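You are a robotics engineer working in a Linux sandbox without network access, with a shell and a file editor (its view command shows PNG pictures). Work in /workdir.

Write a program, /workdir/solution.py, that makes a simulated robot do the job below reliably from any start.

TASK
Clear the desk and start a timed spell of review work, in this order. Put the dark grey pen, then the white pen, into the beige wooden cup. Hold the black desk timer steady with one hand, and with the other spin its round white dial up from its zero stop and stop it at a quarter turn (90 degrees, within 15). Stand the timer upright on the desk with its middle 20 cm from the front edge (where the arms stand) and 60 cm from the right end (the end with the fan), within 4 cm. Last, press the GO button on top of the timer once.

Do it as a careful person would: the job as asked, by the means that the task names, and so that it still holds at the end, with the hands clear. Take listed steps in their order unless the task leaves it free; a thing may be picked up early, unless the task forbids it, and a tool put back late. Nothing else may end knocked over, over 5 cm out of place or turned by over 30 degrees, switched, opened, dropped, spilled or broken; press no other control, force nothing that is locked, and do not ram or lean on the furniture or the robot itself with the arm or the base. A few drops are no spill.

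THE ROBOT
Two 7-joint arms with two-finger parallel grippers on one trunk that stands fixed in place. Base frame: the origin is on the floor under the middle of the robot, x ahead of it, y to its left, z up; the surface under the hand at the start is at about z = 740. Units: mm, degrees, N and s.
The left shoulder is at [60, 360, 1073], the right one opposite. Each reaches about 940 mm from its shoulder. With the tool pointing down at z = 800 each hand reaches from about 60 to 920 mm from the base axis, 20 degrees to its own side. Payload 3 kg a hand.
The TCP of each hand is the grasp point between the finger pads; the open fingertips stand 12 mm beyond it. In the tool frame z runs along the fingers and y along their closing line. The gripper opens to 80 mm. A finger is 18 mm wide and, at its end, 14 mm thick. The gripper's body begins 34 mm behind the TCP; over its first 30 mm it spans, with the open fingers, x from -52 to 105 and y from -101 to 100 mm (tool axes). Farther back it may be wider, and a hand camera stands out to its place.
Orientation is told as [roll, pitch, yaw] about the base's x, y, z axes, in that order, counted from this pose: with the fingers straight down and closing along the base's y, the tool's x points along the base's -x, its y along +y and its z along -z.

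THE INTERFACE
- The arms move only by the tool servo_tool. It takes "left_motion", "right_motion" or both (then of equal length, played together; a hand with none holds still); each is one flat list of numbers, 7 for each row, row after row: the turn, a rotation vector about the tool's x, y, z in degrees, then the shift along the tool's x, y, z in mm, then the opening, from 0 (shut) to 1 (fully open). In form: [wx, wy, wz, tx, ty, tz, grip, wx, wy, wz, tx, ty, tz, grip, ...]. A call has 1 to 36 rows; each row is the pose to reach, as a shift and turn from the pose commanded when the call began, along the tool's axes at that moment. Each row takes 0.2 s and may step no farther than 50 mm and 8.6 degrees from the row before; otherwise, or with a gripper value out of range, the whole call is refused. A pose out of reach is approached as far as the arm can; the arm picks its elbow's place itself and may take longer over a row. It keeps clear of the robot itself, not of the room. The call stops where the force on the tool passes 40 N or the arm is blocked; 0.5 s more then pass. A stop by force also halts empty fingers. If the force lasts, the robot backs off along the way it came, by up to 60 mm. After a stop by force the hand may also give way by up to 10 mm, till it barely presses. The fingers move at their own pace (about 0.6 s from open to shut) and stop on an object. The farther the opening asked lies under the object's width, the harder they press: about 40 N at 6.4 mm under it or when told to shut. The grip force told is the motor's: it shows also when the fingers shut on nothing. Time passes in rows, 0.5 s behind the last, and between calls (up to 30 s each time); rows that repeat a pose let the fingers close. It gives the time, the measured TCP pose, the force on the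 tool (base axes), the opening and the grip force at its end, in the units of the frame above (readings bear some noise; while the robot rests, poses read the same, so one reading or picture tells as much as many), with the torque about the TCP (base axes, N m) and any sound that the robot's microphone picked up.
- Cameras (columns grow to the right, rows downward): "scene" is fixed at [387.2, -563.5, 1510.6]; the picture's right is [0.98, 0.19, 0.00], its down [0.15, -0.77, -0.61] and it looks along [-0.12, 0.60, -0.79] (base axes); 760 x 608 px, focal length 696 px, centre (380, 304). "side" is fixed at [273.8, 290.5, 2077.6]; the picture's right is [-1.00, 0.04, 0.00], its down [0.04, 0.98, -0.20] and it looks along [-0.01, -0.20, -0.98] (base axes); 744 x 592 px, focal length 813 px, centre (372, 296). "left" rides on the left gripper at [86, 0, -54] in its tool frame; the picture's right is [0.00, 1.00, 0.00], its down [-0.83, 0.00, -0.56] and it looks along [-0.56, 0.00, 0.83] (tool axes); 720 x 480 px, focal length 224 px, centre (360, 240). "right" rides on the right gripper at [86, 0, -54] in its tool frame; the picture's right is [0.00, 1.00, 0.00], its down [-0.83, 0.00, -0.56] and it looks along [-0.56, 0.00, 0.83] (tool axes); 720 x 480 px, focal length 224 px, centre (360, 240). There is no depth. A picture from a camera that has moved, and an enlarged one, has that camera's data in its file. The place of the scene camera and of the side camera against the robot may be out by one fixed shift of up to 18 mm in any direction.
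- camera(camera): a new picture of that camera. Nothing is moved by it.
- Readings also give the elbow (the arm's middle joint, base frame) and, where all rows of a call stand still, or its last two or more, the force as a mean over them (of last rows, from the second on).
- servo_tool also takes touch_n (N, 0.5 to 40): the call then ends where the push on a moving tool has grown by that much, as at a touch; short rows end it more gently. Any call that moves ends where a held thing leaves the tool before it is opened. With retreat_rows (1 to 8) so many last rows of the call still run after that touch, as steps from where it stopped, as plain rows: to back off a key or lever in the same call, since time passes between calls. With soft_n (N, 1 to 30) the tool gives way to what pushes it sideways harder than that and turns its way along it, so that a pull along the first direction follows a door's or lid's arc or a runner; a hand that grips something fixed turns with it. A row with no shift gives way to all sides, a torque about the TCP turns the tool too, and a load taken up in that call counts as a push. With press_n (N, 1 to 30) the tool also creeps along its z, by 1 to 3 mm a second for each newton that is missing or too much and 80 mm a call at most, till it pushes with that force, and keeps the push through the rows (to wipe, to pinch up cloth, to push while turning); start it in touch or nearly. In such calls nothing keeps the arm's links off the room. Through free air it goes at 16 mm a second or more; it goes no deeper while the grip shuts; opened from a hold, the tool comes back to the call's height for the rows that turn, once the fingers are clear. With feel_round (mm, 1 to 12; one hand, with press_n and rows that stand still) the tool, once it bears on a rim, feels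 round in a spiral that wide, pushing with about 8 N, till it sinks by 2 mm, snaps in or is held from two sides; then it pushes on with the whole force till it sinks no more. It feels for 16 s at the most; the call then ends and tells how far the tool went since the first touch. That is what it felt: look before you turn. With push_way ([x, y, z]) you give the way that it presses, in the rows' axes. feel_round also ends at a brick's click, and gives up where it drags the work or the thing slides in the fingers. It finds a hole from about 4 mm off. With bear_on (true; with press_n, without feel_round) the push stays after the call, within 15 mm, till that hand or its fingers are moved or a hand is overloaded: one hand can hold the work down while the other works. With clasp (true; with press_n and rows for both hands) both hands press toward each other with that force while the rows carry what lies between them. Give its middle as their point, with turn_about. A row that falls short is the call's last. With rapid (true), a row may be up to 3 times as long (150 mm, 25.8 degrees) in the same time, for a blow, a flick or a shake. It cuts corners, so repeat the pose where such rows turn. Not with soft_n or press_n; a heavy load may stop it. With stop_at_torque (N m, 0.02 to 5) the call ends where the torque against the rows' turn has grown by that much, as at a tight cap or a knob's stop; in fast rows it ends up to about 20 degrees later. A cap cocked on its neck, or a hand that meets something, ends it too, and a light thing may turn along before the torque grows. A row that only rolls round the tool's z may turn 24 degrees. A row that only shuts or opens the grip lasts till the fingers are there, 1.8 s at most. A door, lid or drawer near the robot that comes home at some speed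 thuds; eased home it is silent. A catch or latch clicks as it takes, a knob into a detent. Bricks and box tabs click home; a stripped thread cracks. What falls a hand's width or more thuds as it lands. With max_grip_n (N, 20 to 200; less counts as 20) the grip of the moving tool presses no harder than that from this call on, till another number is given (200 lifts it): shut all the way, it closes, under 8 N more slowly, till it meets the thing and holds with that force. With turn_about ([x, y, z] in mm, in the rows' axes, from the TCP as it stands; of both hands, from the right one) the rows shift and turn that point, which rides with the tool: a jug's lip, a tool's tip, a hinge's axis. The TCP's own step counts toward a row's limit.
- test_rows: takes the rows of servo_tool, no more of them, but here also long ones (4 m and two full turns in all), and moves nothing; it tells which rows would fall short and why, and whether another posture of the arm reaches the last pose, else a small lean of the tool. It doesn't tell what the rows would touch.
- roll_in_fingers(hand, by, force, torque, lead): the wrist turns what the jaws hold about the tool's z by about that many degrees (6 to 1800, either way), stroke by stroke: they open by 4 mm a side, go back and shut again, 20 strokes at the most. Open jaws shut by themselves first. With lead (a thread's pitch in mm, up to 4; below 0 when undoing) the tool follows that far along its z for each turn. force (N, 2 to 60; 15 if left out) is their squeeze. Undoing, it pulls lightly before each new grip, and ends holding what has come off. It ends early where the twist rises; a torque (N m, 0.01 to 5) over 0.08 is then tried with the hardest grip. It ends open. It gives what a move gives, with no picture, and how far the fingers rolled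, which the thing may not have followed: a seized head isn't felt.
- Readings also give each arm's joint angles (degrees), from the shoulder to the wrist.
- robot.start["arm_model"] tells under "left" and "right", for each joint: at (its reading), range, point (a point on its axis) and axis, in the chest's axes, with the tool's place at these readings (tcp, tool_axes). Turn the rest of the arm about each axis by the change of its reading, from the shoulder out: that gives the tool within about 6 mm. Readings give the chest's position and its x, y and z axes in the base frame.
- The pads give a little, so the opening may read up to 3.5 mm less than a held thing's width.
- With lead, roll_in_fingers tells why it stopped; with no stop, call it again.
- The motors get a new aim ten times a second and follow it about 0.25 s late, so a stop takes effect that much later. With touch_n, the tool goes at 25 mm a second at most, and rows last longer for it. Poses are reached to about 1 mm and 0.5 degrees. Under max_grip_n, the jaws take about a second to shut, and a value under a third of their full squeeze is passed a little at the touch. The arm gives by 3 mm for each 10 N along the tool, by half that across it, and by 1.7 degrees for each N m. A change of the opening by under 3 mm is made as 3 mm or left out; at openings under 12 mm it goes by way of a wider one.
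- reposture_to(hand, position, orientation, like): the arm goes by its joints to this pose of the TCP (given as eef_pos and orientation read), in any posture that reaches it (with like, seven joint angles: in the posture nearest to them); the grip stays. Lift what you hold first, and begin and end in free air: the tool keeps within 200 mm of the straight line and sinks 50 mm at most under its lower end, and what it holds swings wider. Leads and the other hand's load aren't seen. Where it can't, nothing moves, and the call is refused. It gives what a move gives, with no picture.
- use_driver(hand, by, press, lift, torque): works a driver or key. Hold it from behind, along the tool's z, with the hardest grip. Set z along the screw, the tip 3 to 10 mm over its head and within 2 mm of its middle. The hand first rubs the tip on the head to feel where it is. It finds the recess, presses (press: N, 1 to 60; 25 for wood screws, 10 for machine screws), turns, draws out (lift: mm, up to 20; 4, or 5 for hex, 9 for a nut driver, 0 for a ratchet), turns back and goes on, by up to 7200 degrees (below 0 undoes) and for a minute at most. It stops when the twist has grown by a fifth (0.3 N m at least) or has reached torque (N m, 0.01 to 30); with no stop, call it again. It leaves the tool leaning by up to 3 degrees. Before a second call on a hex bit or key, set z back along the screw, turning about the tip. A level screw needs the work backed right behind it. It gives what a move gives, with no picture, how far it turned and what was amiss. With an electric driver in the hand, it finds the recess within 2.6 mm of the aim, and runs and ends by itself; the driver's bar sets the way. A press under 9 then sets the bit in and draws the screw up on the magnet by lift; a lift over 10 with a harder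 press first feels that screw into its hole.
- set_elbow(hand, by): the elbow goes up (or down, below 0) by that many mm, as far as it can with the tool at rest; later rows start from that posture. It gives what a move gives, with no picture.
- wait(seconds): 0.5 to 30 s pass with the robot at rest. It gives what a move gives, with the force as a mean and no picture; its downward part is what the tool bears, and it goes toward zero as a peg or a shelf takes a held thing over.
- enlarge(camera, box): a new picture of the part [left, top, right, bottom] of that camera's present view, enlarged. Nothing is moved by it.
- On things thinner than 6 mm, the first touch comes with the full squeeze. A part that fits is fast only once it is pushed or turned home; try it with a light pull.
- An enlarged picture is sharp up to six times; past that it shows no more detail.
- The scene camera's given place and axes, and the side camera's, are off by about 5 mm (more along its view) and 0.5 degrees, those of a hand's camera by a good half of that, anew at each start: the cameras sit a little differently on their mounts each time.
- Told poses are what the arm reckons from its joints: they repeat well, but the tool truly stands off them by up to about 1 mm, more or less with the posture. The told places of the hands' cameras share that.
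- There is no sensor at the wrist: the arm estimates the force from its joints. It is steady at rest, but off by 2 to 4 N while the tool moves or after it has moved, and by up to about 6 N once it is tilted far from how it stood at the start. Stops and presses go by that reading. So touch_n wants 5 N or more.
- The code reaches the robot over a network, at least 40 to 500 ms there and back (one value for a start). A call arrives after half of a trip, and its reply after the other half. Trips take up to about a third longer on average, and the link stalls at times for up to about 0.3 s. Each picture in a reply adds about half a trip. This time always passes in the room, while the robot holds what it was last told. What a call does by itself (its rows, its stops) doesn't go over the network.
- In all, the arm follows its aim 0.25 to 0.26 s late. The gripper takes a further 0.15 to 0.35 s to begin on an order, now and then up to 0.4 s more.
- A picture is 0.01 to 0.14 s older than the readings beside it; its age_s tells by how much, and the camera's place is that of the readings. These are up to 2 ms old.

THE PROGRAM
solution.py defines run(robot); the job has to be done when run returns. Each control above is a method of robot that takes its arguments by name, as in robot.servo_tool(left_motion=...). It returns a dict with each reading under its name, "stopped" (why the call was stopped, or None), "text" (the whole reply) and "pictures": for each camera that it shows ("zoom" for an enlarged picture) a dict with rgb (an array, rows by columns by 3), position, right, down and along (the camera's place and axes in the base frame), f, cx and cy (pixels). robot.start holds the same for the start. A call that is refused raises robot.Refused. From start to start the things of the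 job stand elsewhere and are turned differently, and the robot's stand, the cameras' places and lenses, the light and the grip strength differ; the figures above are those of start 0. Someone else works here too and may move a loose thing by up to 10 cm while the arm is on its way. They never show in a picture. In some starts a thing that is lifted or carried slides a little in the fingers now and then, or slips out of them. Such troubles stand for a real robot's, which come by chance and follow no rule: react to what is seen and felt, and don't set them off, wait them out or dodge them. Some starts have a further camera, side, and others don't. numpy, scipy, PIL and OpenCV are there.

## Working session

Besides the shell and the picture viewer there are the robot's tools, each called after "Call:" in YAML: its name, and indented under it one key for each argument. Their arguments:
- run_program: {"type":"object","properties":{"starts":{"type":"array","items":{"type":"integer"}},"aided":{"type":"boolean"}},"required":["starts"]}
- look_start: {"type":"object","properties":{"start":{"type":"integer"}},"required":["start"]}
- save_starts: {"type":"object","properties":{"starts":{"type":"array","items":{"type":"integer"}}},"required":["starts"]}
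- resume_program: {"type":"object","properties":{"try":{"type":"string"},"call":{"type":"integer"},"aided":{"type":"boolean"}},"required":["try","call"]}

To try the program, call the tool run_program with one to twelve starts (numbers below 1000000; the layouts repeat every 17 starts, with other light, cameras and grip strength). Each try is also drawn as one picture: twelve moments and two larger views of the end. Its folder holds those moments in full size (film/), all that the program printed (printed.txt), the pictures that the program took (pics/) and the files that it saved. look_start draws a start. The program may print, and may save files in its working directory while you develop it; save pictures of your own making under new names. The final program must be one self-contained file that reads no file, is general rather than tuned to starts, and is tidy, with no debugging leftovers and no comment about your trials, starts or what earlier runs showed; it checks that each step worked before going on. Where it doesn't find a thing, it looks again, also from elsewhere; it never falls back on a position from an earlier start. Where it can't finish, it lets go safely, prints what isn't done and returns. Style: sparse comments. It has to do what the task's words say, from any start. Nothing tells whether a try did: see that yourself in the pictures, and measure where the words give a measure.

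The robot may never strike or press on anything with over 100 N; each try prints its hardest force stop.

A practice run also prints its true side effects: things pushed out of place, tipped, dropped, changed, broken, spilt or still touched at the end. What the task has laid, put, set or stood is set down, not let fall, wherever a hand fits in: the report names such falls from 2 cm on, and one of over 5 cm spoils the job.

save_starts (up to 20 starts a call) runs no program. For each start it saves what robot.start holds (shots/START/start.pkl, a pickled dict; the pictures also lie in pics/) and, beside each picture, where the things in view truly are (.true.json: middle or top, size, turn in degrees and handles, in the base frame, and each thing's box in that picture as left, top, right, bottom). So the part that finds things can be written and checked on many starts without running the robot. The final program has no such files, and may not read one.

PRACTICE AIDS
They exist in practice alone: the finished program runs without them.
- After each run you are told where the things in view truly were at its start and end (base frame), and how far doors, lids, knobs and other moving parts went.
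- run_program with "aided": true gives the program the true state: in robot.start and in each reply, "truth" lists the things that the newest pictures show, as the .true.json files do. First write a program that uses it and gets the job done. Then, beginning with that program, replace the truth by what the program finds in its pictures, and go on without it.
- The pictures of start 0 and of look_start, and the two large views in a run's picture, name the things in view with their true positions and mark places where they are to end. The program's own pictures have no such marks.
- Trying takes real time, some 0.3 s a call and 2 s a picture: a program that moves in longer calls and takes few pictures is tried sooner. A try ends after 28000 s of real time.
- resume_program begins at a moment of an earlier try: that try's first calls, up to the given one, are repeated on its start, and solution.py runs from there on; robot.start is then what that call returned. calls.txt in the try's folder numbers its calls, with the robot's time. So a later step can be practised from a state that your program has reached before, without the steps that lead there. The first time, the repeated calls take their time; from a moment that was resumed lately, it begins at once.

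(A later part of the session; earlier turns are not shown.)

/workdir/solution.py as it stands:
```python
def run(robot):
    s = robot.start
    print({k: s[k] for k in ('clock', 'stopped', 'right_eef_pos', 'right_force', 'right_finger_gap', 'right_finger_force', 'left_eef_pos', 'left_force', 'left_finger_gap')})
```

```bash
cd /workdir; cp dev/final_v1.py solution.py; ls dev; wc -l dev/a_head.py dev/b_arm.py dev/c_vision.py dev/d_job.py; cat dev/a_head.py dev/b_arm.py
```

```text
a_head.py
b_arm.py
build.sh
c_stub.py
c_vision.py
d_job.py
e1.py
e10.py
e11.py
e2.py
e3.py
e4.py
e5.py
e6.py
e7.py
e8.py
e9.py
ed.py
final.sh
final_v1.py
kin.py
lib0.py
names.py
old_b_arm1.py
old_b_arm2.py
old_c_vision1.py
old_c_vision2.py
old_d_job1.py
old_d_job2.py
old_d_job3.py
old_d_job4.py
rv.sh
t1.py
t2.py
t3.py
t4.py
t5.py
t6.py
t7.py
t8.py
v1.py
v10.py
v11.py
v12.py
v13.py
v14.py
v15.py
v16.py
v17.py
v18.py
v19.py
v2.py
v20.py
v21.py
v22.py
v23.py
v24.py
v25.py
v26.py
v27.py
v28.py
v29.py
v3.py
v30.py
v31.py
v32.py
v33.py
v34.py
v35.py
v36.py
v37.py
v38.py
v4.py
v5.py
v6.py
v7.py
v8.py
v9.py
vis.py
vt.py
z_drop.py
z_force.py
z_log.py
z_truth.py
  163 dev/a_head.py
  175 dev/b_arm.py
  344 dev/c_vision.py
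  700 dev/d_job.py
 1382 total
"""Pens into the cup, the timer's dial to a quarter turn, the timer to its place, GO."""
from collections import Counter, namedtuple
from contextlib import suppress
from itertools import product

import cv2
import numpy as np
from scipy import ndimage
from scipy.spatial.transform import Rotation as Rot

DESK = 740.0
UP = np.array([0., 0., 1.])
HAND_DOWN = np.diag([-1., 1., -1.])
CAMERA = np.array([86., 0., -54.])

Pen = namedtuple('Pen', 'name length width dark least_score')
GREY_PEN = Pen('dark grey pen', 135., 8., True, 0.33)
WHITE_PEN = Pen('white pen', 122., 10., False, 0.6)
PENS = GREY_PEN, WHITE_PEN
BLUR = 1.5  # by which a pen seen nearly end-on looks longer

CUP_RADIUS, CUP_INNER, CUP_HEIGHT, CUP_FLOOR = 31., 26., 85., 6.

# The timer's frame: origin under its middle, x toward the display's end, the face toward -y, z up.
TIMER_SIZE = np.array([125., 45., 83.])
TIMER_ROUNDING = 9.
DIAL = np.array([-28., -27., 44.])
DIAL_RADIUS, KNOB_RADIUS, KNOB_FRONT = 23.5, 11., -45.
BUTTON = np.array([30., 0., 85.])

DIAL_GOAL = 90.
GOAL_FROM_FRONT, GOAL_FROM_END = 200., 600.
WORK_DEPTH = 450.

# Places of the left and the right hand for a look over the whole desk.
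LOOKOUTS = [([370, 270, 1130], [370, -350, 1130]),
            ([430, 220, 1150], [420, -260, 1120]),
            ([400, 350, 1160], [390, -420, 1160])]


class Failed(Exception):
    """An attempt at a step came to nothing."""


class Slipped(Failed):
    """The held thing has left the fingers."""


# ---------------------------------------------------------------- geometry

def unit(v):
    v = np.asarray(v, float)
    return v / np.linalg.norm(v, axis=-1, keepdims=True)


def heading(degrees):
    a = np.radians(degrees)
    return np.stack([np.cos(a), np.sin(a), np.zeros_like(a)], -1)


def bearing(v):
    return np.degrees(np.arctan2(v[1], v[0]))


def wrap(degrees):
    return (degrees + 180) % 360 - 180


def pose(place=(0, 0, 0), turn=np.eye(3)):
    T = np.eye(4)
    T[:3, :3], T[:3, 3] = turn, place
    return T


def shift(*by):
    return pose(np.ravel(by))


def spin(axis, degrees):
    return pose(turn=Rot.from_euler(axis, degrees, degrees=True).as_matrix())


def frame(z, x):
    """Axes with this z, and an x as near as can be to the given one."""
    z = unit(z)
    x = unit(x - z * np.dot(x, z))
    return np.column_stack([x, np.cross(z, x), z])


def apply(T, points):
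    return np.asarray(points) @ T[:3, :3].T + T[:3, 3]


def difference(A, B):
    """Turn (degrees) and shift (mm) from pose A to pose B, in A's axes."""
    D = np.linalg.inv(A) @ B
    return Rot.from_matrix(D[:3, :3]).as_rotvec(degrees=True), D[:3, 3]


def apart(A, B):
    turn, move = difference(A, B)
    return np.linalg.norm(move), np.linalg.norm(turn)


def between(A, B, part):
    turn, move = difference(A, B)
    return A @ pose(move * part, Rot.from_rotvec(turn * part, degrees=True).as_matrix())


def standing(place, yaw, height=0):
    return shift(place[0], place[1], DESK + height) @ spin('z', yaw)


def ring(radius, height, count=24):
    return radius * heading(np.arange(count) * 360 / count) + height * UP


def box_skin(box, step):
    grid = np.stack(np.meshgrid(*[np.linspace(a, b, int((b - a) / step) + 2) for a, b in box], indexing='ij'), -1)
    outside = np.ones(grid.shape[:3], bool)
    outside[1:-1, 1:-1, 1:-1] = False
    return grid[outside]


def hand_boxes(gap):
    """Fingers (the first four), body, back box, camera, stalk and wrist, as limits along the tool's axes."""
    g = gap / 2
    return np.array([[-9, 9, g, g + 14, -7, 12], [-9, 9, -g - 14, -g, -7, 12],
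                     [-11, 11, g + 4, g + 25, -34, -7], [-11, 11, -g - 25, -g - 4, -34, -7],
                     [-21, 21, -102, 102, -126, -34], [-52, -21, -18, 18, -82, -44],
                     [74, 111, -14, 14, -83, -48], [21, 74, -6, 6, -98, -70],
                     [-46, 46, -46, 46, -260, -92], [-70, 0, 20, 92, -155, -108]], float).reshape(-1, 3, 2)


def hand_skin(gap, step=12):
    return np.vstack([box_skin(box, step) for box in hand_boxes(gap)])


def box_distance(boxes, points):
    beyond = np.maximum(boxes[:, None, :, 0] - points, points - boxes[:, None, :, 1])
    return np.sqrt((np.maximum(beyond, 0) ** 2).sum(2).min(initial=1e6))


def segment(a, b, step=5):
    return np.linspace(a, b, int(np.linalg.norm(np.subtract(b, a)) / step) + 2)


def pen_ends(pen, T):
    return apply(T, np.outer([-0.5, 0.5], [pen.length, 0, 0]))


def nearest(a, b):
    return np.linalg.norm(a[:, None] - b, axis=2).min(initial=1e3)


TIMER_BOX = np.column_stack([-TIMER_SIZE * [.5, .5, 0], TIMER_SIZE * [.5, .5, 1]])
DIAL_BOX = np.array([DIAL[0] + [-KNOB_RADIUS, KNOB_RADIUS] * np.ones(2), [KNOB_FRONT, TIMER_BOX[1, 0]],
                     DIAL[2] + [-KNOB_RADIUS, KNOB_RADIUS] * np.ones(2)])
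TIMER_BOXES = np.array([TIMER_BOX, DIAL_BOX])
TIMER_SKIN = np.vstack([box_skin(box, 12) for box in TIMER_BOXES])
CUP_SKIN = np.vstack([ring(CUP_RADIUS, z) for z in np.linspace(0, CUP_HEIGHT, 8)])


# ---------------------------------------------------------------- arms

class Chain:
    """Kinematics of one arm, for many postures at once."""

    def __init__(self, start, side):
        model = start['arm_model'][side]
        origin, axes = np.array(start['chest position']), np.array(start['chest axes'])
        self.at = np.array(model['at'])
        self.low, self.high = np.array(model['range']).T
        self.points = origin + np.array(model['point']) @ axes
        self.axes = unit(np.array(model['axis']) @ axes)
        tool = np.array(model['tool_axes']) @ axes
        self.tool = pose(origin + np.array(model['tcp']) @ axes, frame(tool[2], tool[0]))

    def forward(self, q):
        """Tool poses, joint places and joint axes."""
        T = np.tile(np.eye(4), (len(q), 1, 1))
        points, axes = [], []
        for i in range(7):
            points.append(T[:, :3, :3] @ self.points[i] + T[:, :3, 3])
            axes.append(T[:, :3, :3] @ self.axes[i])
            turn = Rot.from_rotvec(np.radians(q[:, i] - self.at[i])[:, None] * self.axes[i])
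            T[:, :3, :3] = T[:, :3, :3] @ turn.as_matrix()
            T[:, :3, 3] = points[-1] - T[:, :3, :3] @ self.points[i]
        return T @ self.tool, np.stack(points, 1), np.stack(axes, 1)

    def seed(self, poses):
        out = poses[:, :3, 3] - 200 * poses[:, :3, 2] - self.points[0]
        q = np.tile([0., 0., 0., 120., 0., 60., 0.], (len(poses), 1))
        q[:, 0] = bearing(out.T) * self.axes[0, 2]
        tools, _, axes = self.forward(q)
        twist = Rot.from_matrix(poses[:, :3, :3] @ tools[:, :3, :3].transpose(0, 2, 1)).as_quat()
        roll = 2 * np.degrees(np.arctan2((twist[:, :3] * axes[:, 6]).sum(1), twist[:, 3]))
        middle = (self.low[6] + self.high[6]) / 2
        q[:, 6] = np.clip(middle + wrap(roll - middle), self.low[6], self.high[6])
        return q

    def inverse(self, poses, q, rounds):
        """Elbow-up postures near q, and their ease: degrees to a joint limit or a singularity, -1 if out of reach."""
        for k in range(rounds):
            tools, points, axes = self.forward(q)
            turn = Rot.from_matrix(poses[:, :3, :3] @ tools[:, :3, :3].transpose(0, 2, 1)).as_rotvec()
            miss = np.hstack([(poses[:, :3, 3] - tools[:, :3, 3]) / 300, turn])
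            Jt = np.concatenate([np.cross(axes, tools[:, None, :3, 3] - points) / 300, axes], 2)
            J = Jt.transpose(0, 2, 1)
            relax = np.maximum(self.low + 30 - q, 0) - np.maximum(q - self.high + 30, 0)
            relax -= q * [0, 0, 0.4, 0, 0.05, 0, 0]
            relax = np.radians(relax)[..., None] * (0.5 if k < rounds - 4 else 0)
            step = Jt @ np.linalg.solve(J @ Jt + 1e-3 * np.eye(6), miss[..., None] - J @ relax) + relax
            step = np.degrees(step[..., 0])
            q = np.clip(q + step / np.maximum(1, np.abs(step).max(1, keepdims=True) / 25), self.low, self.high)
        to_limit = np.minimum(q - self.low, self.high - q).min(1)
        ease = np.minimum(to_limit, 110 * np.linalg.svd(J, compute_uv=False)[:, -1])
        return q, np.where(np.abs(miss).max(1) < 0.005, ease, -1)

    def track(self, paths, q=None):
        """Postures along each path of poses, and each path's least ease."""
        paths = np.asarray(paths)
        if q is None:
            q = self.inverse(paths[:, 0], self.seed(paths[:, 0]), 30)[0]
        q = np.broadcast_to(q, (len(paths), 7))
        postures, eases = [], []
        for k in range(paths.shape[1]):
            q, ease = self.inverse(paths[:, k], q, 10)
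            postures.append(q)
            eases.append(ease)
        return np.stack(postures, 1), np.min(eases, 0)


class Arm:
    def __init__(self, robot, side, readings):
        self.robot, self.side, self.readings = robot, side, readings
        self.sign = 1 if side == 'left' else -1
        self.chain = Chain(robot.start, side)
        self.opening = min(self.gap, 80.)
        self.load = None
        picture = robot.start['pictures'][side]
        self.camera_axes = self.tool[:3, :3].T @ np.column_stack([picture['right'], picture['down'], picture['along']])
        self.focus, self.picture_size = picture['f'], np.array(picture['rgb'].shape[1::-1])
        self.white, self.camera_error = None, np.zeros(3)

    @property
    def tool(self):
        turn = Rot.from_euler('xyz', self.readings[self.side + '_orientation'], degrees=True).as_matrix()
        return pose(self.readings[self.side + '_eef_pos'], turn @ HAND_DOWN)

    @property
    def joints(self):
        return np.array(self.readings[self.side + '_joint angles'], float)

    @property
    def gap(self):
        return self.readings[self.side + '_finger_gap']

    def holds(self, width):
        return abs(self.gap - width) < 4 and self.readings[self.side + '_finger_force'] > 8

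    def elbow(self, q):
        return self.chain.forward(q[None])[1][0, 3]

    def links(self, q):
        """Centres of balls of about 68 mm radius that cover wrist and forearm."""
        points = self.chain.forward(np.atleast_2d(q))[1]
        return points[:, 4, None] + np.array([0, .15, .3, .5])[:, None] * (points[:, 3] - points[:, 4])[:, None]

    def room(self, poses, postures, obstacles, gap, load=()):
        """Least distance of hand, load and forearm from the obstacles, and of hand and forearm from the desk."""
        boxes = np.concatenate([hand_boxes(gap), np.reshape(load, (-1, 3, 2))])
        corners = np.vstack([box_skin(box, 1e3) for box in hand_boxes(gap)[4:]])
        columns = segment(*(self.chain.points[0] * [1, -1, 0] + np.outer([DESK, DESK + 650], UP)), 50)
        least = 1e3
        for T, balls in zip(poses, self.links(postures)):
            near = obstacles[np.linalg.norm(obstacles - apply(T, [0, 0, -70]), axis=1) < 260]
            least = min(least, box_distance(boxes, (near - T[:3, 3]) @ T[:3, :3]), apply(T, corners)[:, 2].min() - DESK,
                        nearest(balls, obstacles) - 68, balls[:, 2].min() - 68 - DESK, nearest(balls, columns) - 290)
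        return least

    def send(self, poses, **options):
        start = self.tool
        rows = [[*np.concatenate(difference(start, T)), self.opening / 80] for T in poses]
        reply = self.robot.servo_tool(**{self.side + '_motion': np.ravel(rows).tolist()}, **options)
        self.readings.update(reply)
        if 'left the tool' in (reply['stopped'] or ''):
            raise Slipped('it slipped out of the fingers')
        return reply

    def follow(self, path, mm=40, degrees=8, **options):
        """Goes through the poses, easing in and out, and returns why it was stopped, or None."""
        path = [self.tool, *path]
        steps = [max(np.divide(apart(A, B), (mm, degrees))) + 1e-6 for A, B in zip(path, path[1:])]
        marks = np.concatenate([[0], np.cumsum(steps)])
        count = int(np.ceil(marks[-1])) + (2 if marks[-1] > 0.3 else 0)
        pace = np.minimum(np.minimum(np.arange(count) + 1, count - np.arange(count)) / 3, 1)
        spots = np.interp(np.cumsum(pace) / pace.sum() * marks[-1], marks, np.arange(len(path)))
        poses = [between(path[k], path[k + 1], spot - k) for spot in spots for k in [min(int(spot), len(path) - 2)]]
        while poses:
            count = 1
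            while count < min(36, len(poses)) and apart(self.tool, poses[count])[1] < 160:
                count += 1
            reply = self.send(poses[:count], **options)
            if reply['stopped']:
                return reply['stopped']
            distance, angle = apart(self.tool, poses[count - 1])
            if distance > 8 or angle > 3:
                return 'the arm fell short'
            poses = poses[count:]
        return None

    def go(self, *path, **options):
        stopped = self.follow(path, **options)
        if stopped:
            raise Failed(f'the {self.side} arm did not get through: {stopped}')

    def grip(self, opening, **options):
        self.opening = float(opening)
        self.send([self.tool], **options)

    def rise(self, by):
        self.follow([shift(0, 0, by) @ self.tool])

    def look(self):
        """The first picture, taken over the desk with open fingers, also tells the camera's colour cast and place."""
        picture = self.robot.camera(camera=self.side)['pictures'][self.side]
        if self.white is None:
            self.white = np.median(picture['rgb'][130:250, 250:470], axis=(0, 1))
            self.camera_error = camera_error(View(picture, self))
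        return View(picture, self)

    def look_closely(self, target, radius):
        local = (apply(np.linalg.inv(self.tool), target) - CAMERA) @ self.camera_axes
        half = self.picture_size / 2 / np.clip(self.picture_size[1] / 2 * local[2] / (self.focus * radius), 1, 6)
        middle = np.clip(self.picture_size / 2 + self.focus * local[:2] / local[2], half, self.picture_size - half)
        box = np.round([*(middle - half), *(middle + half)]).astype(int).tolist()
        return View(self.robot.enlarge(camera=self.side, box=box)['pictures']['zoom'], self)
```

```bash
cd /workdir; cat dev/c_vision.py
```

```text
# ---------------------------------------------------------------- sight

class View:
    """A picture from a hand's camera, scaled so that the desk is 1, with NaN where that hand hides the room."""

    def __init__(self, picture, arm):
        self.tool = arm.tool
        self.place = picture['position'] + self.tool[:3, :3] @ arm.camera_error
        self.axes = np.column_stack([picture['right'], picture['down'], picture['along']])
        self.f, self.centre = picture['f'], np.array([picture['cx'], picture['cy']]) - 0.5
        self.rgb = (picture['rgb'] / arm.white).astype(np.float32)
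        self.light = self.rgb.mean(2)
        self.tone = np.log(self.light + 0.1)
        self.whole = self.tone.copy()
        self.warmth = (self.rgb[..., 0] - self.rgb[..., 2]) / (self.light + 0.15)
        boxes = hand_boxes(arm.gap)
        for parts in (boxes[[0, 2]], boxes[[1, 3]], [[[-21, 21], [-102, 102], [-60, -34]]]):
            self.hide(apply(self.tool, np.vstack([box_skin(box, 1e3) for box in parts])), 2)

    def project(self, points):
        local = (points - self.place) @ self.axes
        return self.centre + self.f * local[..., :2] / np.maximum(local[..., 2:], 1)

    def hide(self, points, margin):
        mask = np.zeros(self.light.shape, np.uint8)
        cv2.fillConvexPoly(mask, cv2.convexHull(np.clip(self.project(points), -3e4, 3e4).round().astype(np.int32)), 1)
        mask = cv2.dilate(mask, np.ones((2 * margin + 1,) * 2, np.uint8)) > 0
        self.light[mask] = self.tone[mask] = self.warmth[mask] = np.nan

    def sample(self, channel, points):
        spots = self.project(points).astype(np.float32).reshape(-1, points.shape[-2], 2)
        values = cv2.remap(getattr(self, channel), spots, None, cv2.INTER_LINEAR, borderValue=np.nan)
        return values.reshape(points.shape[:-1])

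    def steps(self, channel, outline, poses, width):
        """For each pose of a thing, by how much the picture's inside exceeds its outside along the outline."""
        points, normals = outline
        pixel = (apply(poses[len(poses) // 2], points) - self.place) @ self.axes[:, 2:] / self.f
        width = np.maximum(width, 1.2 * pixel)
        inner, outer = (self.sample(channel, (points + way * width * normals) @ poses[:, :3, :3].transpose(0, 2, 1)
                                    + poses[:, None, :3, 3]) for way in (-1, 1))
        return inner - outer


def first(items):
    return items[0]


def mean_seen(values, axis=-1, least=1):
    seen = np.isfinite(values)
    return np.where(seen, values, 0).sum(axis) / np.maximum(seen.sum(axis), least)


def polygon_outline(corners, eye, count):
    """Evenly spaced points on an open polygon as seen from the eye, and their normals to its left."""
    arc = np.concatenate([[0], np.cumsum(np.linalg.norm(np.diff(unit(corners - eye), axis=0), axis=1) + 1e-9)])
    marks = np.linspace(0, arc[-1], count + 1)
    points = np.column_stack([np.interp(marks, arc, column) for column in corners.T])
    middles = (points[1:] + points[:-1]) / 2
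    return middles, unit(np.cross(np.diff(points, axis=0), middles - eye))


def convex(cloud):
    def outline(eye):
        local = (cloud - eye) @ frame(cloud.mean(0) - eye, [0.3, 0.5, 0.8])
        hull = cv2.convexHull(np.float32(local[:, :2] / np.maximum(local[:, 2:], 1)), returnPoints=False)[:, 0]
        return polygon_outline(cloud[[*hull, hull[0]]], eye, 100)
    return outline


def moves(reach, count):
    """A grid of small motions within these limits: turns about x, y, z, then shifts along them."""
    ticks = [np.linspace(-r, r, count if r else 1) for r in reach]
    grid = np.stack(np.meshgrid(*ticks, indexing='ij'), -1).reshape(-1, 6)
    poses = np.tile(np.eye(4), (len(grid), 1, 1))
    poses[:, :3, :3], poses[:, :3, 3] = Rot.from_rotvec(grid[:, :3], degrees=True).as_matrix(), grid[:, 3:]
    return poses


def fit(views, channel, outline, worth, T, reach, pivot=np.eye(4), count=7, widest=9):
    """Moves a thing, coarse to fine, till its outline lies on edges; returns the edges' mean worth and the pose."""
    reach = np.array(reach, float)
    while True:
        poses = T @ pivot @ moves(reach, count) @ np.linalg.inv(pivot)
        width = 1.6 * reach[3:].max() / (count - 1)
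        steps = np.hstack([view.steps(channel, outline(apply(np.linalg.inv(T), view.place)), poses, min(width, widest))
                           for view in views])
        scores = mean_seen(worth(steps), least=0.3 * steps.shape[1])
        T = poses[np.argmax(scores)]
        if width < 0.25:
            return scores.max(), T
        reach *= 2.8 / (count - 1)


PAD = np.array([[8.7, 41, 9.8], [8.7, 50, 9.8], [8.7, 50.2, -5.4], [8.7, 49, -5.4], [-8.7, 49, -5.4], [-8.7, 41, -5.4]])


def camera_error(view):
    """By how much the camera is off its told place, from where it sees the black pads of the open fingers."""
    def outline(eye):
        sides = polygon_outline(PAD, eye, 50), polygon_outline(PAD[::-1] * [1, -1, 1], eye, 50)
        return np.concatenate(sides, 1)
    T = fit([view], 'whole', outline, lambda step: np.tanh(-step), view.tool, [0, 0, 0, 9, 9, 9], count=11)[1]
    return -difference(view.tool, T)[1]


class Desk:
    def __init__(self, front, end):
        self.front, self.end = front, end
        self.goal = np.array([front + GOAL_FROM_FRONT, end + GOAL_FROM_END, DESK])

    def grid(self, step, height, depth=400):
        xs, ys = self.front + np.arange(step, depth, step), np.arange(self.end + step, 800, step)
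        return np.stack(np.broadcast_arrays(xs[:, None], ys, DESK + height), -1)


def find_edge(views, start, out, along):
    """Distance from a place on the desk to the first long straight edge in the direction `out`."""
    distances = np.arange(0, 520, 1.)
    profiles = []
    for slant in np.radians(np.arange(-3, 3.1, 0.5)):
        points = start + distances[:, None, None] * out + along[:, None] * (np.cross(UP, out) + slant * out)
        steps = [ndimage.gaussian_filter1d(view.sample('light', points), 2, axis=0, order=1) for view in views]
        profiles.append(np.max([np.median(np.nan_to_num(np.abs(step)), 1) for step in steps], 0))
    strength = np.max(profiles, 0)
    rise = np.argmax(strength > 0.012)
    return distances[rise + np.argmax(strength[rise:rise + 10])] if rise else None


def find_desk(views):
    """The x of the desk's front edge and the y of its right end."""
    inside = np.array([560., 0., DESK])
    front = find_edge(views, inside, np.array([-1., 0., 0.]), np.arange(-450, 451, 6.))
    if front is not None:
        end = find_edge(views, inside - [front - 190, 380, 0], np.array([0., -1., 0.]), np.arange(-180, 181, 3.))
        if end is not None:
            return Desk(inside[0] - front, -380 - end)


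def peaks(scores, places, count, apart_cells):
    scores = np.nan_to_num(scores, nan=-9)
    tops = np.argwhere(scores == ndimage.maximum_filter(scores, 2 * apart_cells + 1))
    return [places[tuple(top)] for top in sorted(tops, key=lambda top: -scores[tuple(top)])[:count]]


def footprints(views, desk, channel, sign, size):
    """Likely places of a thing that is high in this channel (or low, with sign -1), from its foot to some way up."""
    layers = [np.fmin.reduce([sign * view.sample(channel, desk.grid(5, z)) for view in views]) for z in (8, 22, 36)]
    blob = np.minimum.reduce(layers)
    blob = np.where(np.isfinite(blob), blob, np.nanmedian(blob))
    return peaks(ndimage.gaussian_filter(blob, size / 20), desk.grid(5, 0), 5, 8)


def rounded_box(box, radius):
    ball = unit(box_skin([[-1, 1]] * 3, 0.6)) * radius
    corners = box_skin(box + [radius, -radius], 1e3)
    return np.vstack([corner + ball[(ball * (corner - box.mean(1)) >= 0).all(1)] for corner in corners])


TIMER_OUTLINE = convex(rounded_box(TIMER_BOX, TIMER_ROUNDING))
CUP_OUTLINE = convex(np.vstack([ring(CUP_RADIUS, z, 48) for z in (1, CUP_HEIGHT - 1)]))
DIAL_FACE = DIAL + np.vstack([ring(r, 0, 12) for r in (15, 20)])[:, [0, 2, 1]]
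BUTTON_FACE = BUTTON + np.vstack([ring(r, 0, 12) for r in (3, 6, 9)])


def fit_timer(views, T, reach, **options):
    return fit(views, 'light', TIMER_OUTLINE, lambda step: np.tanh(-2 * step), T, reach, **options)


def fit_cup(views, place, reach):
    score, T = fit(views, 'warmth', CUP_OUTLINE, lambda step: np.tanh(5 * step), shift(place),
                   [0, 0, 0, reach, reach, 0])
    return score, T[:3, 3]


def marks_seen(views, T):
    """Above 0 where the timer is seen to bear its dial and its GO ring as this pose has them, below 0 where not."""
    total = 0
    for view in views:
        for points, normal, light, weight in ((DIAL_FACE, [0, -1, 0], 0.4, 1), (BUTTON_FACE, UP, 0.2, 2)):
            facing = unit(apply(np.linalg.inv(T), view.place) - points[0]) @ normal
            lighter = np.minimum(view.sample('light', apply(T, points)), 0.7) - light
            total += weight * max(0, facing - 0.2) * mean_seen(lighter)
    return total


def find_timer(views, desk):
    """How well the timer is seen, and its pose, be it upright, flat or on end."""
    rests = np.eye(4), shift(0, 41.5, 22.5) @ spin('x', 90), shift(41.5, 0, 62.5) @ spin('y', -90)
    score, T = max((fit_timer(views, standing(place, yaw) @ rest, [0, 0, 30, 24, 24, 0], pivot=np.linalg.inv(rest))
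                    for place in footprints(views, desk, 'light', -1, 60) for rest in rests for yaw in (0, 60, 120)),
                   key=first)
    ways = [T] if T[2, 2] > 0.9 else [T, T @ shift(0, 0, TIMER_SIZE[2]) @ spin('y', 180)]
    return score, max((way @ spin('z', turn) for way in ways for turn in (0, 180)), key=lambda T: marks_seen(views, T))


def find_cup(views, desk):
    return max((fit_cup(views, place, 20) for place in footprints(views, desk, 'warmth', 1, 60)), key=first)


def find_clutter(views, desk):
    """Points of the dark or coloured things that stand on the desk, and of a fence before its crowded back."""
    for view in views:
        view.foreign = cv2.dilate(np.float32((view.light < 0.5) | (np.abs(view.warmth) > 0.3)), np.ones((3, 3)))
    points, solid = [], True
    for height in range(14, 130, 14):
        grid = desk.grid(12, height, WORK_DEPTH)
        solid &= np.all([view.sample('foreign', grid) > 0.5 for view in views], 0)
        points.append(grid[solid])
    fence = [desk.grid(45, height, WORK_DEPTH + 1)[-1] for height in range(20, 260, 45)]
    return np.vstack(points + fence)


def pen_outline(pen, count=60):
    """The pen's frame: origin in its middle, x toward the clicker. Points on the two sides come in mirrored order."""
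    profile = np.array([[0, .06, 0], [11, .56, 0], [25.5, 1, 0], [pen.length - 9.5, 1, .3], [pen.length - 7.5, .6, .6],
                        [pen.length - 1.2, .6, .2], [pen.length, 0, .4]])
    places, (radii, bulges) = profile[:, 0] - pen.length / 2, profile[:, 1:].T * pen.width / 2

    def outline(eye):
        axis = np.outer(places + bulges * np.abs(places - eye[0]) / np.hypot(*eye[1:]), [1, 0, 0])
        side = np.outer(radii, unit(np.cross([1, 0, 0], eye)))
        return np.concatenate([polygon_outline(edge, eye, count) for edge in (axis - side, (axis + side)[::-1])], 1)
    return outline


def fit_lying_pen(view, pen, T, reach):
    def worth(step):
        worths = np.tanh((-2 if pen.dark else 7) * step)
        cone = np.r_[:5, -5:0]
        worths[:, cone] = np.abs(worths[:, cone])
        return worths
    ways = [standing(T[:3, 3], bearing(T[:3, 0]) + turn, pen.width / 2) for turn in (0, 180)]
    score, T = max((fit([view], 'tone', pen_outline(pen), worth, way, reach, count=15, widest=2) for way in ways),
                   key=first)
    too_pale = pen.dark and mean_seen(view.sample('light', segment(*pen_ends(pen, T)))) > 0.68
    return 0 if too_pale else score, T


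def fit_held_pen(view, pen, grip, lifted):
    """Tool pose in the frame of a gripped pen. Once lifted, it turns about the pads more readily than it slides."""
    slope = np.abs(ndimage.gaussian_filter(np.log(view.rgb + 0.1), (1, 0.7, 0), order=(0, 1, 0))).max(2)
    view.crest = slope / (ndimage.maximum_filter1d(slope, 7) + 0.01)
    pen = pen._replace(length=pen.length + BLUR)

    def agreement(poses, near, low=-np.inf, high=np.inf):
        scores = []
        for girth in (0.88, 0.94, 1, 1.06):
            points = pen_outline(pen._replace(width=pen.width * girth), 140)(apply(np.linalg.inv(near), view.place))[0]
            points = points[(points[:, 0] > low) & (points[:, 0] < high)]
            crests = view.sample('crest', points @ poses[:, :3, :3].transpose(0, 2, 1) + poses[:, None, :3, 3])
            scores.append(mean_seen(crests * crests[:, ::-1], least=len(points)))
        return np.max(scores, 0)

    if lifted:
        slides, turns = [a.ravel() for a in np.meshgrid(np.arange(-24, 25, 2), np.arange(-50, 51))]
        costs = np.select([slides != 0, turns != 0], [0.11, 0.05]) + 0.002 * np.abs(slides) + 0.001 * np.abs(turns)
    else:
        slides = np.arange(-20, 20.1, 0.5)
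        turns, costs = 0 * slides, 0.004 * np.abs(slides)
    pads = apply(grip, [0, 0, 4]) * [1, 0, 0]
    options = np.array([shift(pads) @ spin('y', turn) @ shift([slide, 0, 0] - pads)
                        for slide, turn in zip(slides, turns)])
    best = T = view.tool @ np.linalg.inv(grip)
    for reach in (1, 0.3):
        poses = best @ moves([0, 0, 3.5 * reach, 0, 4.5 * reach, 0], 31)
        aligned = poses[agreement(poses, best).argmax()]
        T = aligned @ np.linalg.inv(best) @ T
        parts = {}, {'high': 24 - pen.length / 2}, {'low': pen.length / 2 - 13}
        scores = np.mean([agreement(T @ options, aligned, **part) for part in parts], 0)
        k = np.argmax(scores - costs)
        best = T @ options[k]
    return scores[k], np.linalg.inv(best) @ view.tool


def streaks(views, desk):
    """Poses of the pen-sized streaks that stand out most from a smooth desk."""
    step = 2.5
    grid = desk.grid(step, 5)
    cells = np.stack(np.mgrid[-42:43, -42:43], -1) * step
    yaws = np.arange(0, 180, 6)
    scores = np.zeros((len(yaws), *grid.shape[:2]), np.float32)
    for view in views:
        light = view.sample('light', grid)
        light[:3] = light[:, :3] = np.nan
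        slopes = np.nan_to_num([ndimage.gaussian_filter(light, 1, order, truncate=2) for order in ((1, 0), (0, 1))])
        for score, along in zip(scores, heading(yaws)[:, :2]):
            across = np.float32([-along[1], along[0]])
            lengthwise, sideways = np.abs(cells @ along), np.abs(cells @ across)
            distance = np.hypot(np.maximum(lengthwise - 60, 0), sideways)
            thread, band, around = (kernel / kernel.sum() for kernel in (
                np.maximum(0, step - sideways) * (lengthwise < 52), (sideways < 9) & (lengthwise < 4),
                (distance > 20) & (distance < 42)))
            inside = cv2.filter2D(np.abs(cv2.filter2D(np.tensordot(across, slopes, 1), -1, thread)), -1, band)
            np.maximum(score, inside / (cv2.filter2D(np.hypot(*slopes), -1, around) + 0.006), out=score)
    found = np.dstack([grid[..., :2], yaws[scores.argmax(0)]])
    return [standing(best, best[2]) for best in peaks(scores.max(0), found, 6, 10)]


def fit_held_timer(view, grip):
    """Tool pose in the frame of the held timer."""
    T = view.tool @ np.linalg.inv(grip)
    pads = shift(grip[:3, 3])
    found = [fit_timer([view], T, reach, pivot=pads) for reach in ([0, 6, 0, 6, 3, 6], [0, 24, 0, 24, 0, 24])]
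    score, T = fit_timer([view], max(found, key=first)[1], [1.5, 3, 1.5, 3, 3, 3], pivot=pads, count=4)
    return score, np.linalg.inv(T) @ view.tool


def fit_dial(views, T, reach):
    """How well the dial's disc is seen, and the timer's pose that suits it."""
    disc = convex(np.vstack([DIAL + ring(DIAL_RADIUS, y, 48)[:, [0, 2, 1]] for y in (0, 4)]))
    return fit(views, 'light', disc, lambda step: np.tanh(3 * step), T, [0, 0, 0, *reach], count=9)


def dial_angle(views, T):
    """Where the dial's orange mark stands, in degrees clockwise from the top; None if it is not seen."""
    angles = np.arange(-30, 330, 0.5)
    spokes = DIAL + heading(angles)[:, None, [1, 2, 0]] * np.linspace(14.5, 20.5, 7)[:, None]
    orange = np.max([mean_seen(view.sample('warmth', apply(fit_dial([view], T, [4, 0, 4])[1], spokes)))
                     for view in views], 0)
    orange = ndimage.gaussian_filter1d(orange - np.median(orange), 4, mode='wrap')
    return angles[np.argmax(orange)] if orange.max() > 0.1 else None


def fit_pen_in_cup(view, pen, cup):
    """How much of this pen is seen in the cup from above, and its ends from the middle of the cup's foot."""
    floor = np.vstack([np.zeros(3), ring(8, 0, 6), ring(15, 0, 12), ring(22, 0, 18)]) + CUP_FLOOR * UP
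    mouth = np.vstack([ring(8, 0, 12), ring(15, 0, 24), ring(22, 0, 72)]) + CUP_HEIGHT * UP
    feet = np.repeat(floor, len(mouth), 0)
    axes = unit(np.tile(mouth, (len(floor), 1)) - feet)
    points = cup + feet[:, None] + axes[:, None] * np.linspace(45, pen.length - 12, 24)[:, None]
    across = np.cross(axes[:, None], unit(points - view.place))
    extent = np.linalg.norm(across, axis=2)

    def likeness(by):
        beside = points + by * pen.width * across / extent[..., None]
        light, warmth = view.sample('light', beside), view.sample('warmth', beside)
        return np.clip((0.35 - warmth) / 0.2, 0, 1) * np.clip((0.7 - light if pen.dark else light - 0.4) / 0.15, 0, 1)

    inside = np.minimum(likeness(-0.25), likeness(0.25))
    evidence = inside * (1.2 - np.minimum(likeness(-0.8), likeness(0.8))) - 0.4 * (1 - inside)
    scores = np.nan_to_num(evidence * extent).mean(1)
    k = np.argmax(scores)
    return scores[k], feet[k] + np.outer([0, pen.length], axes[k])
```

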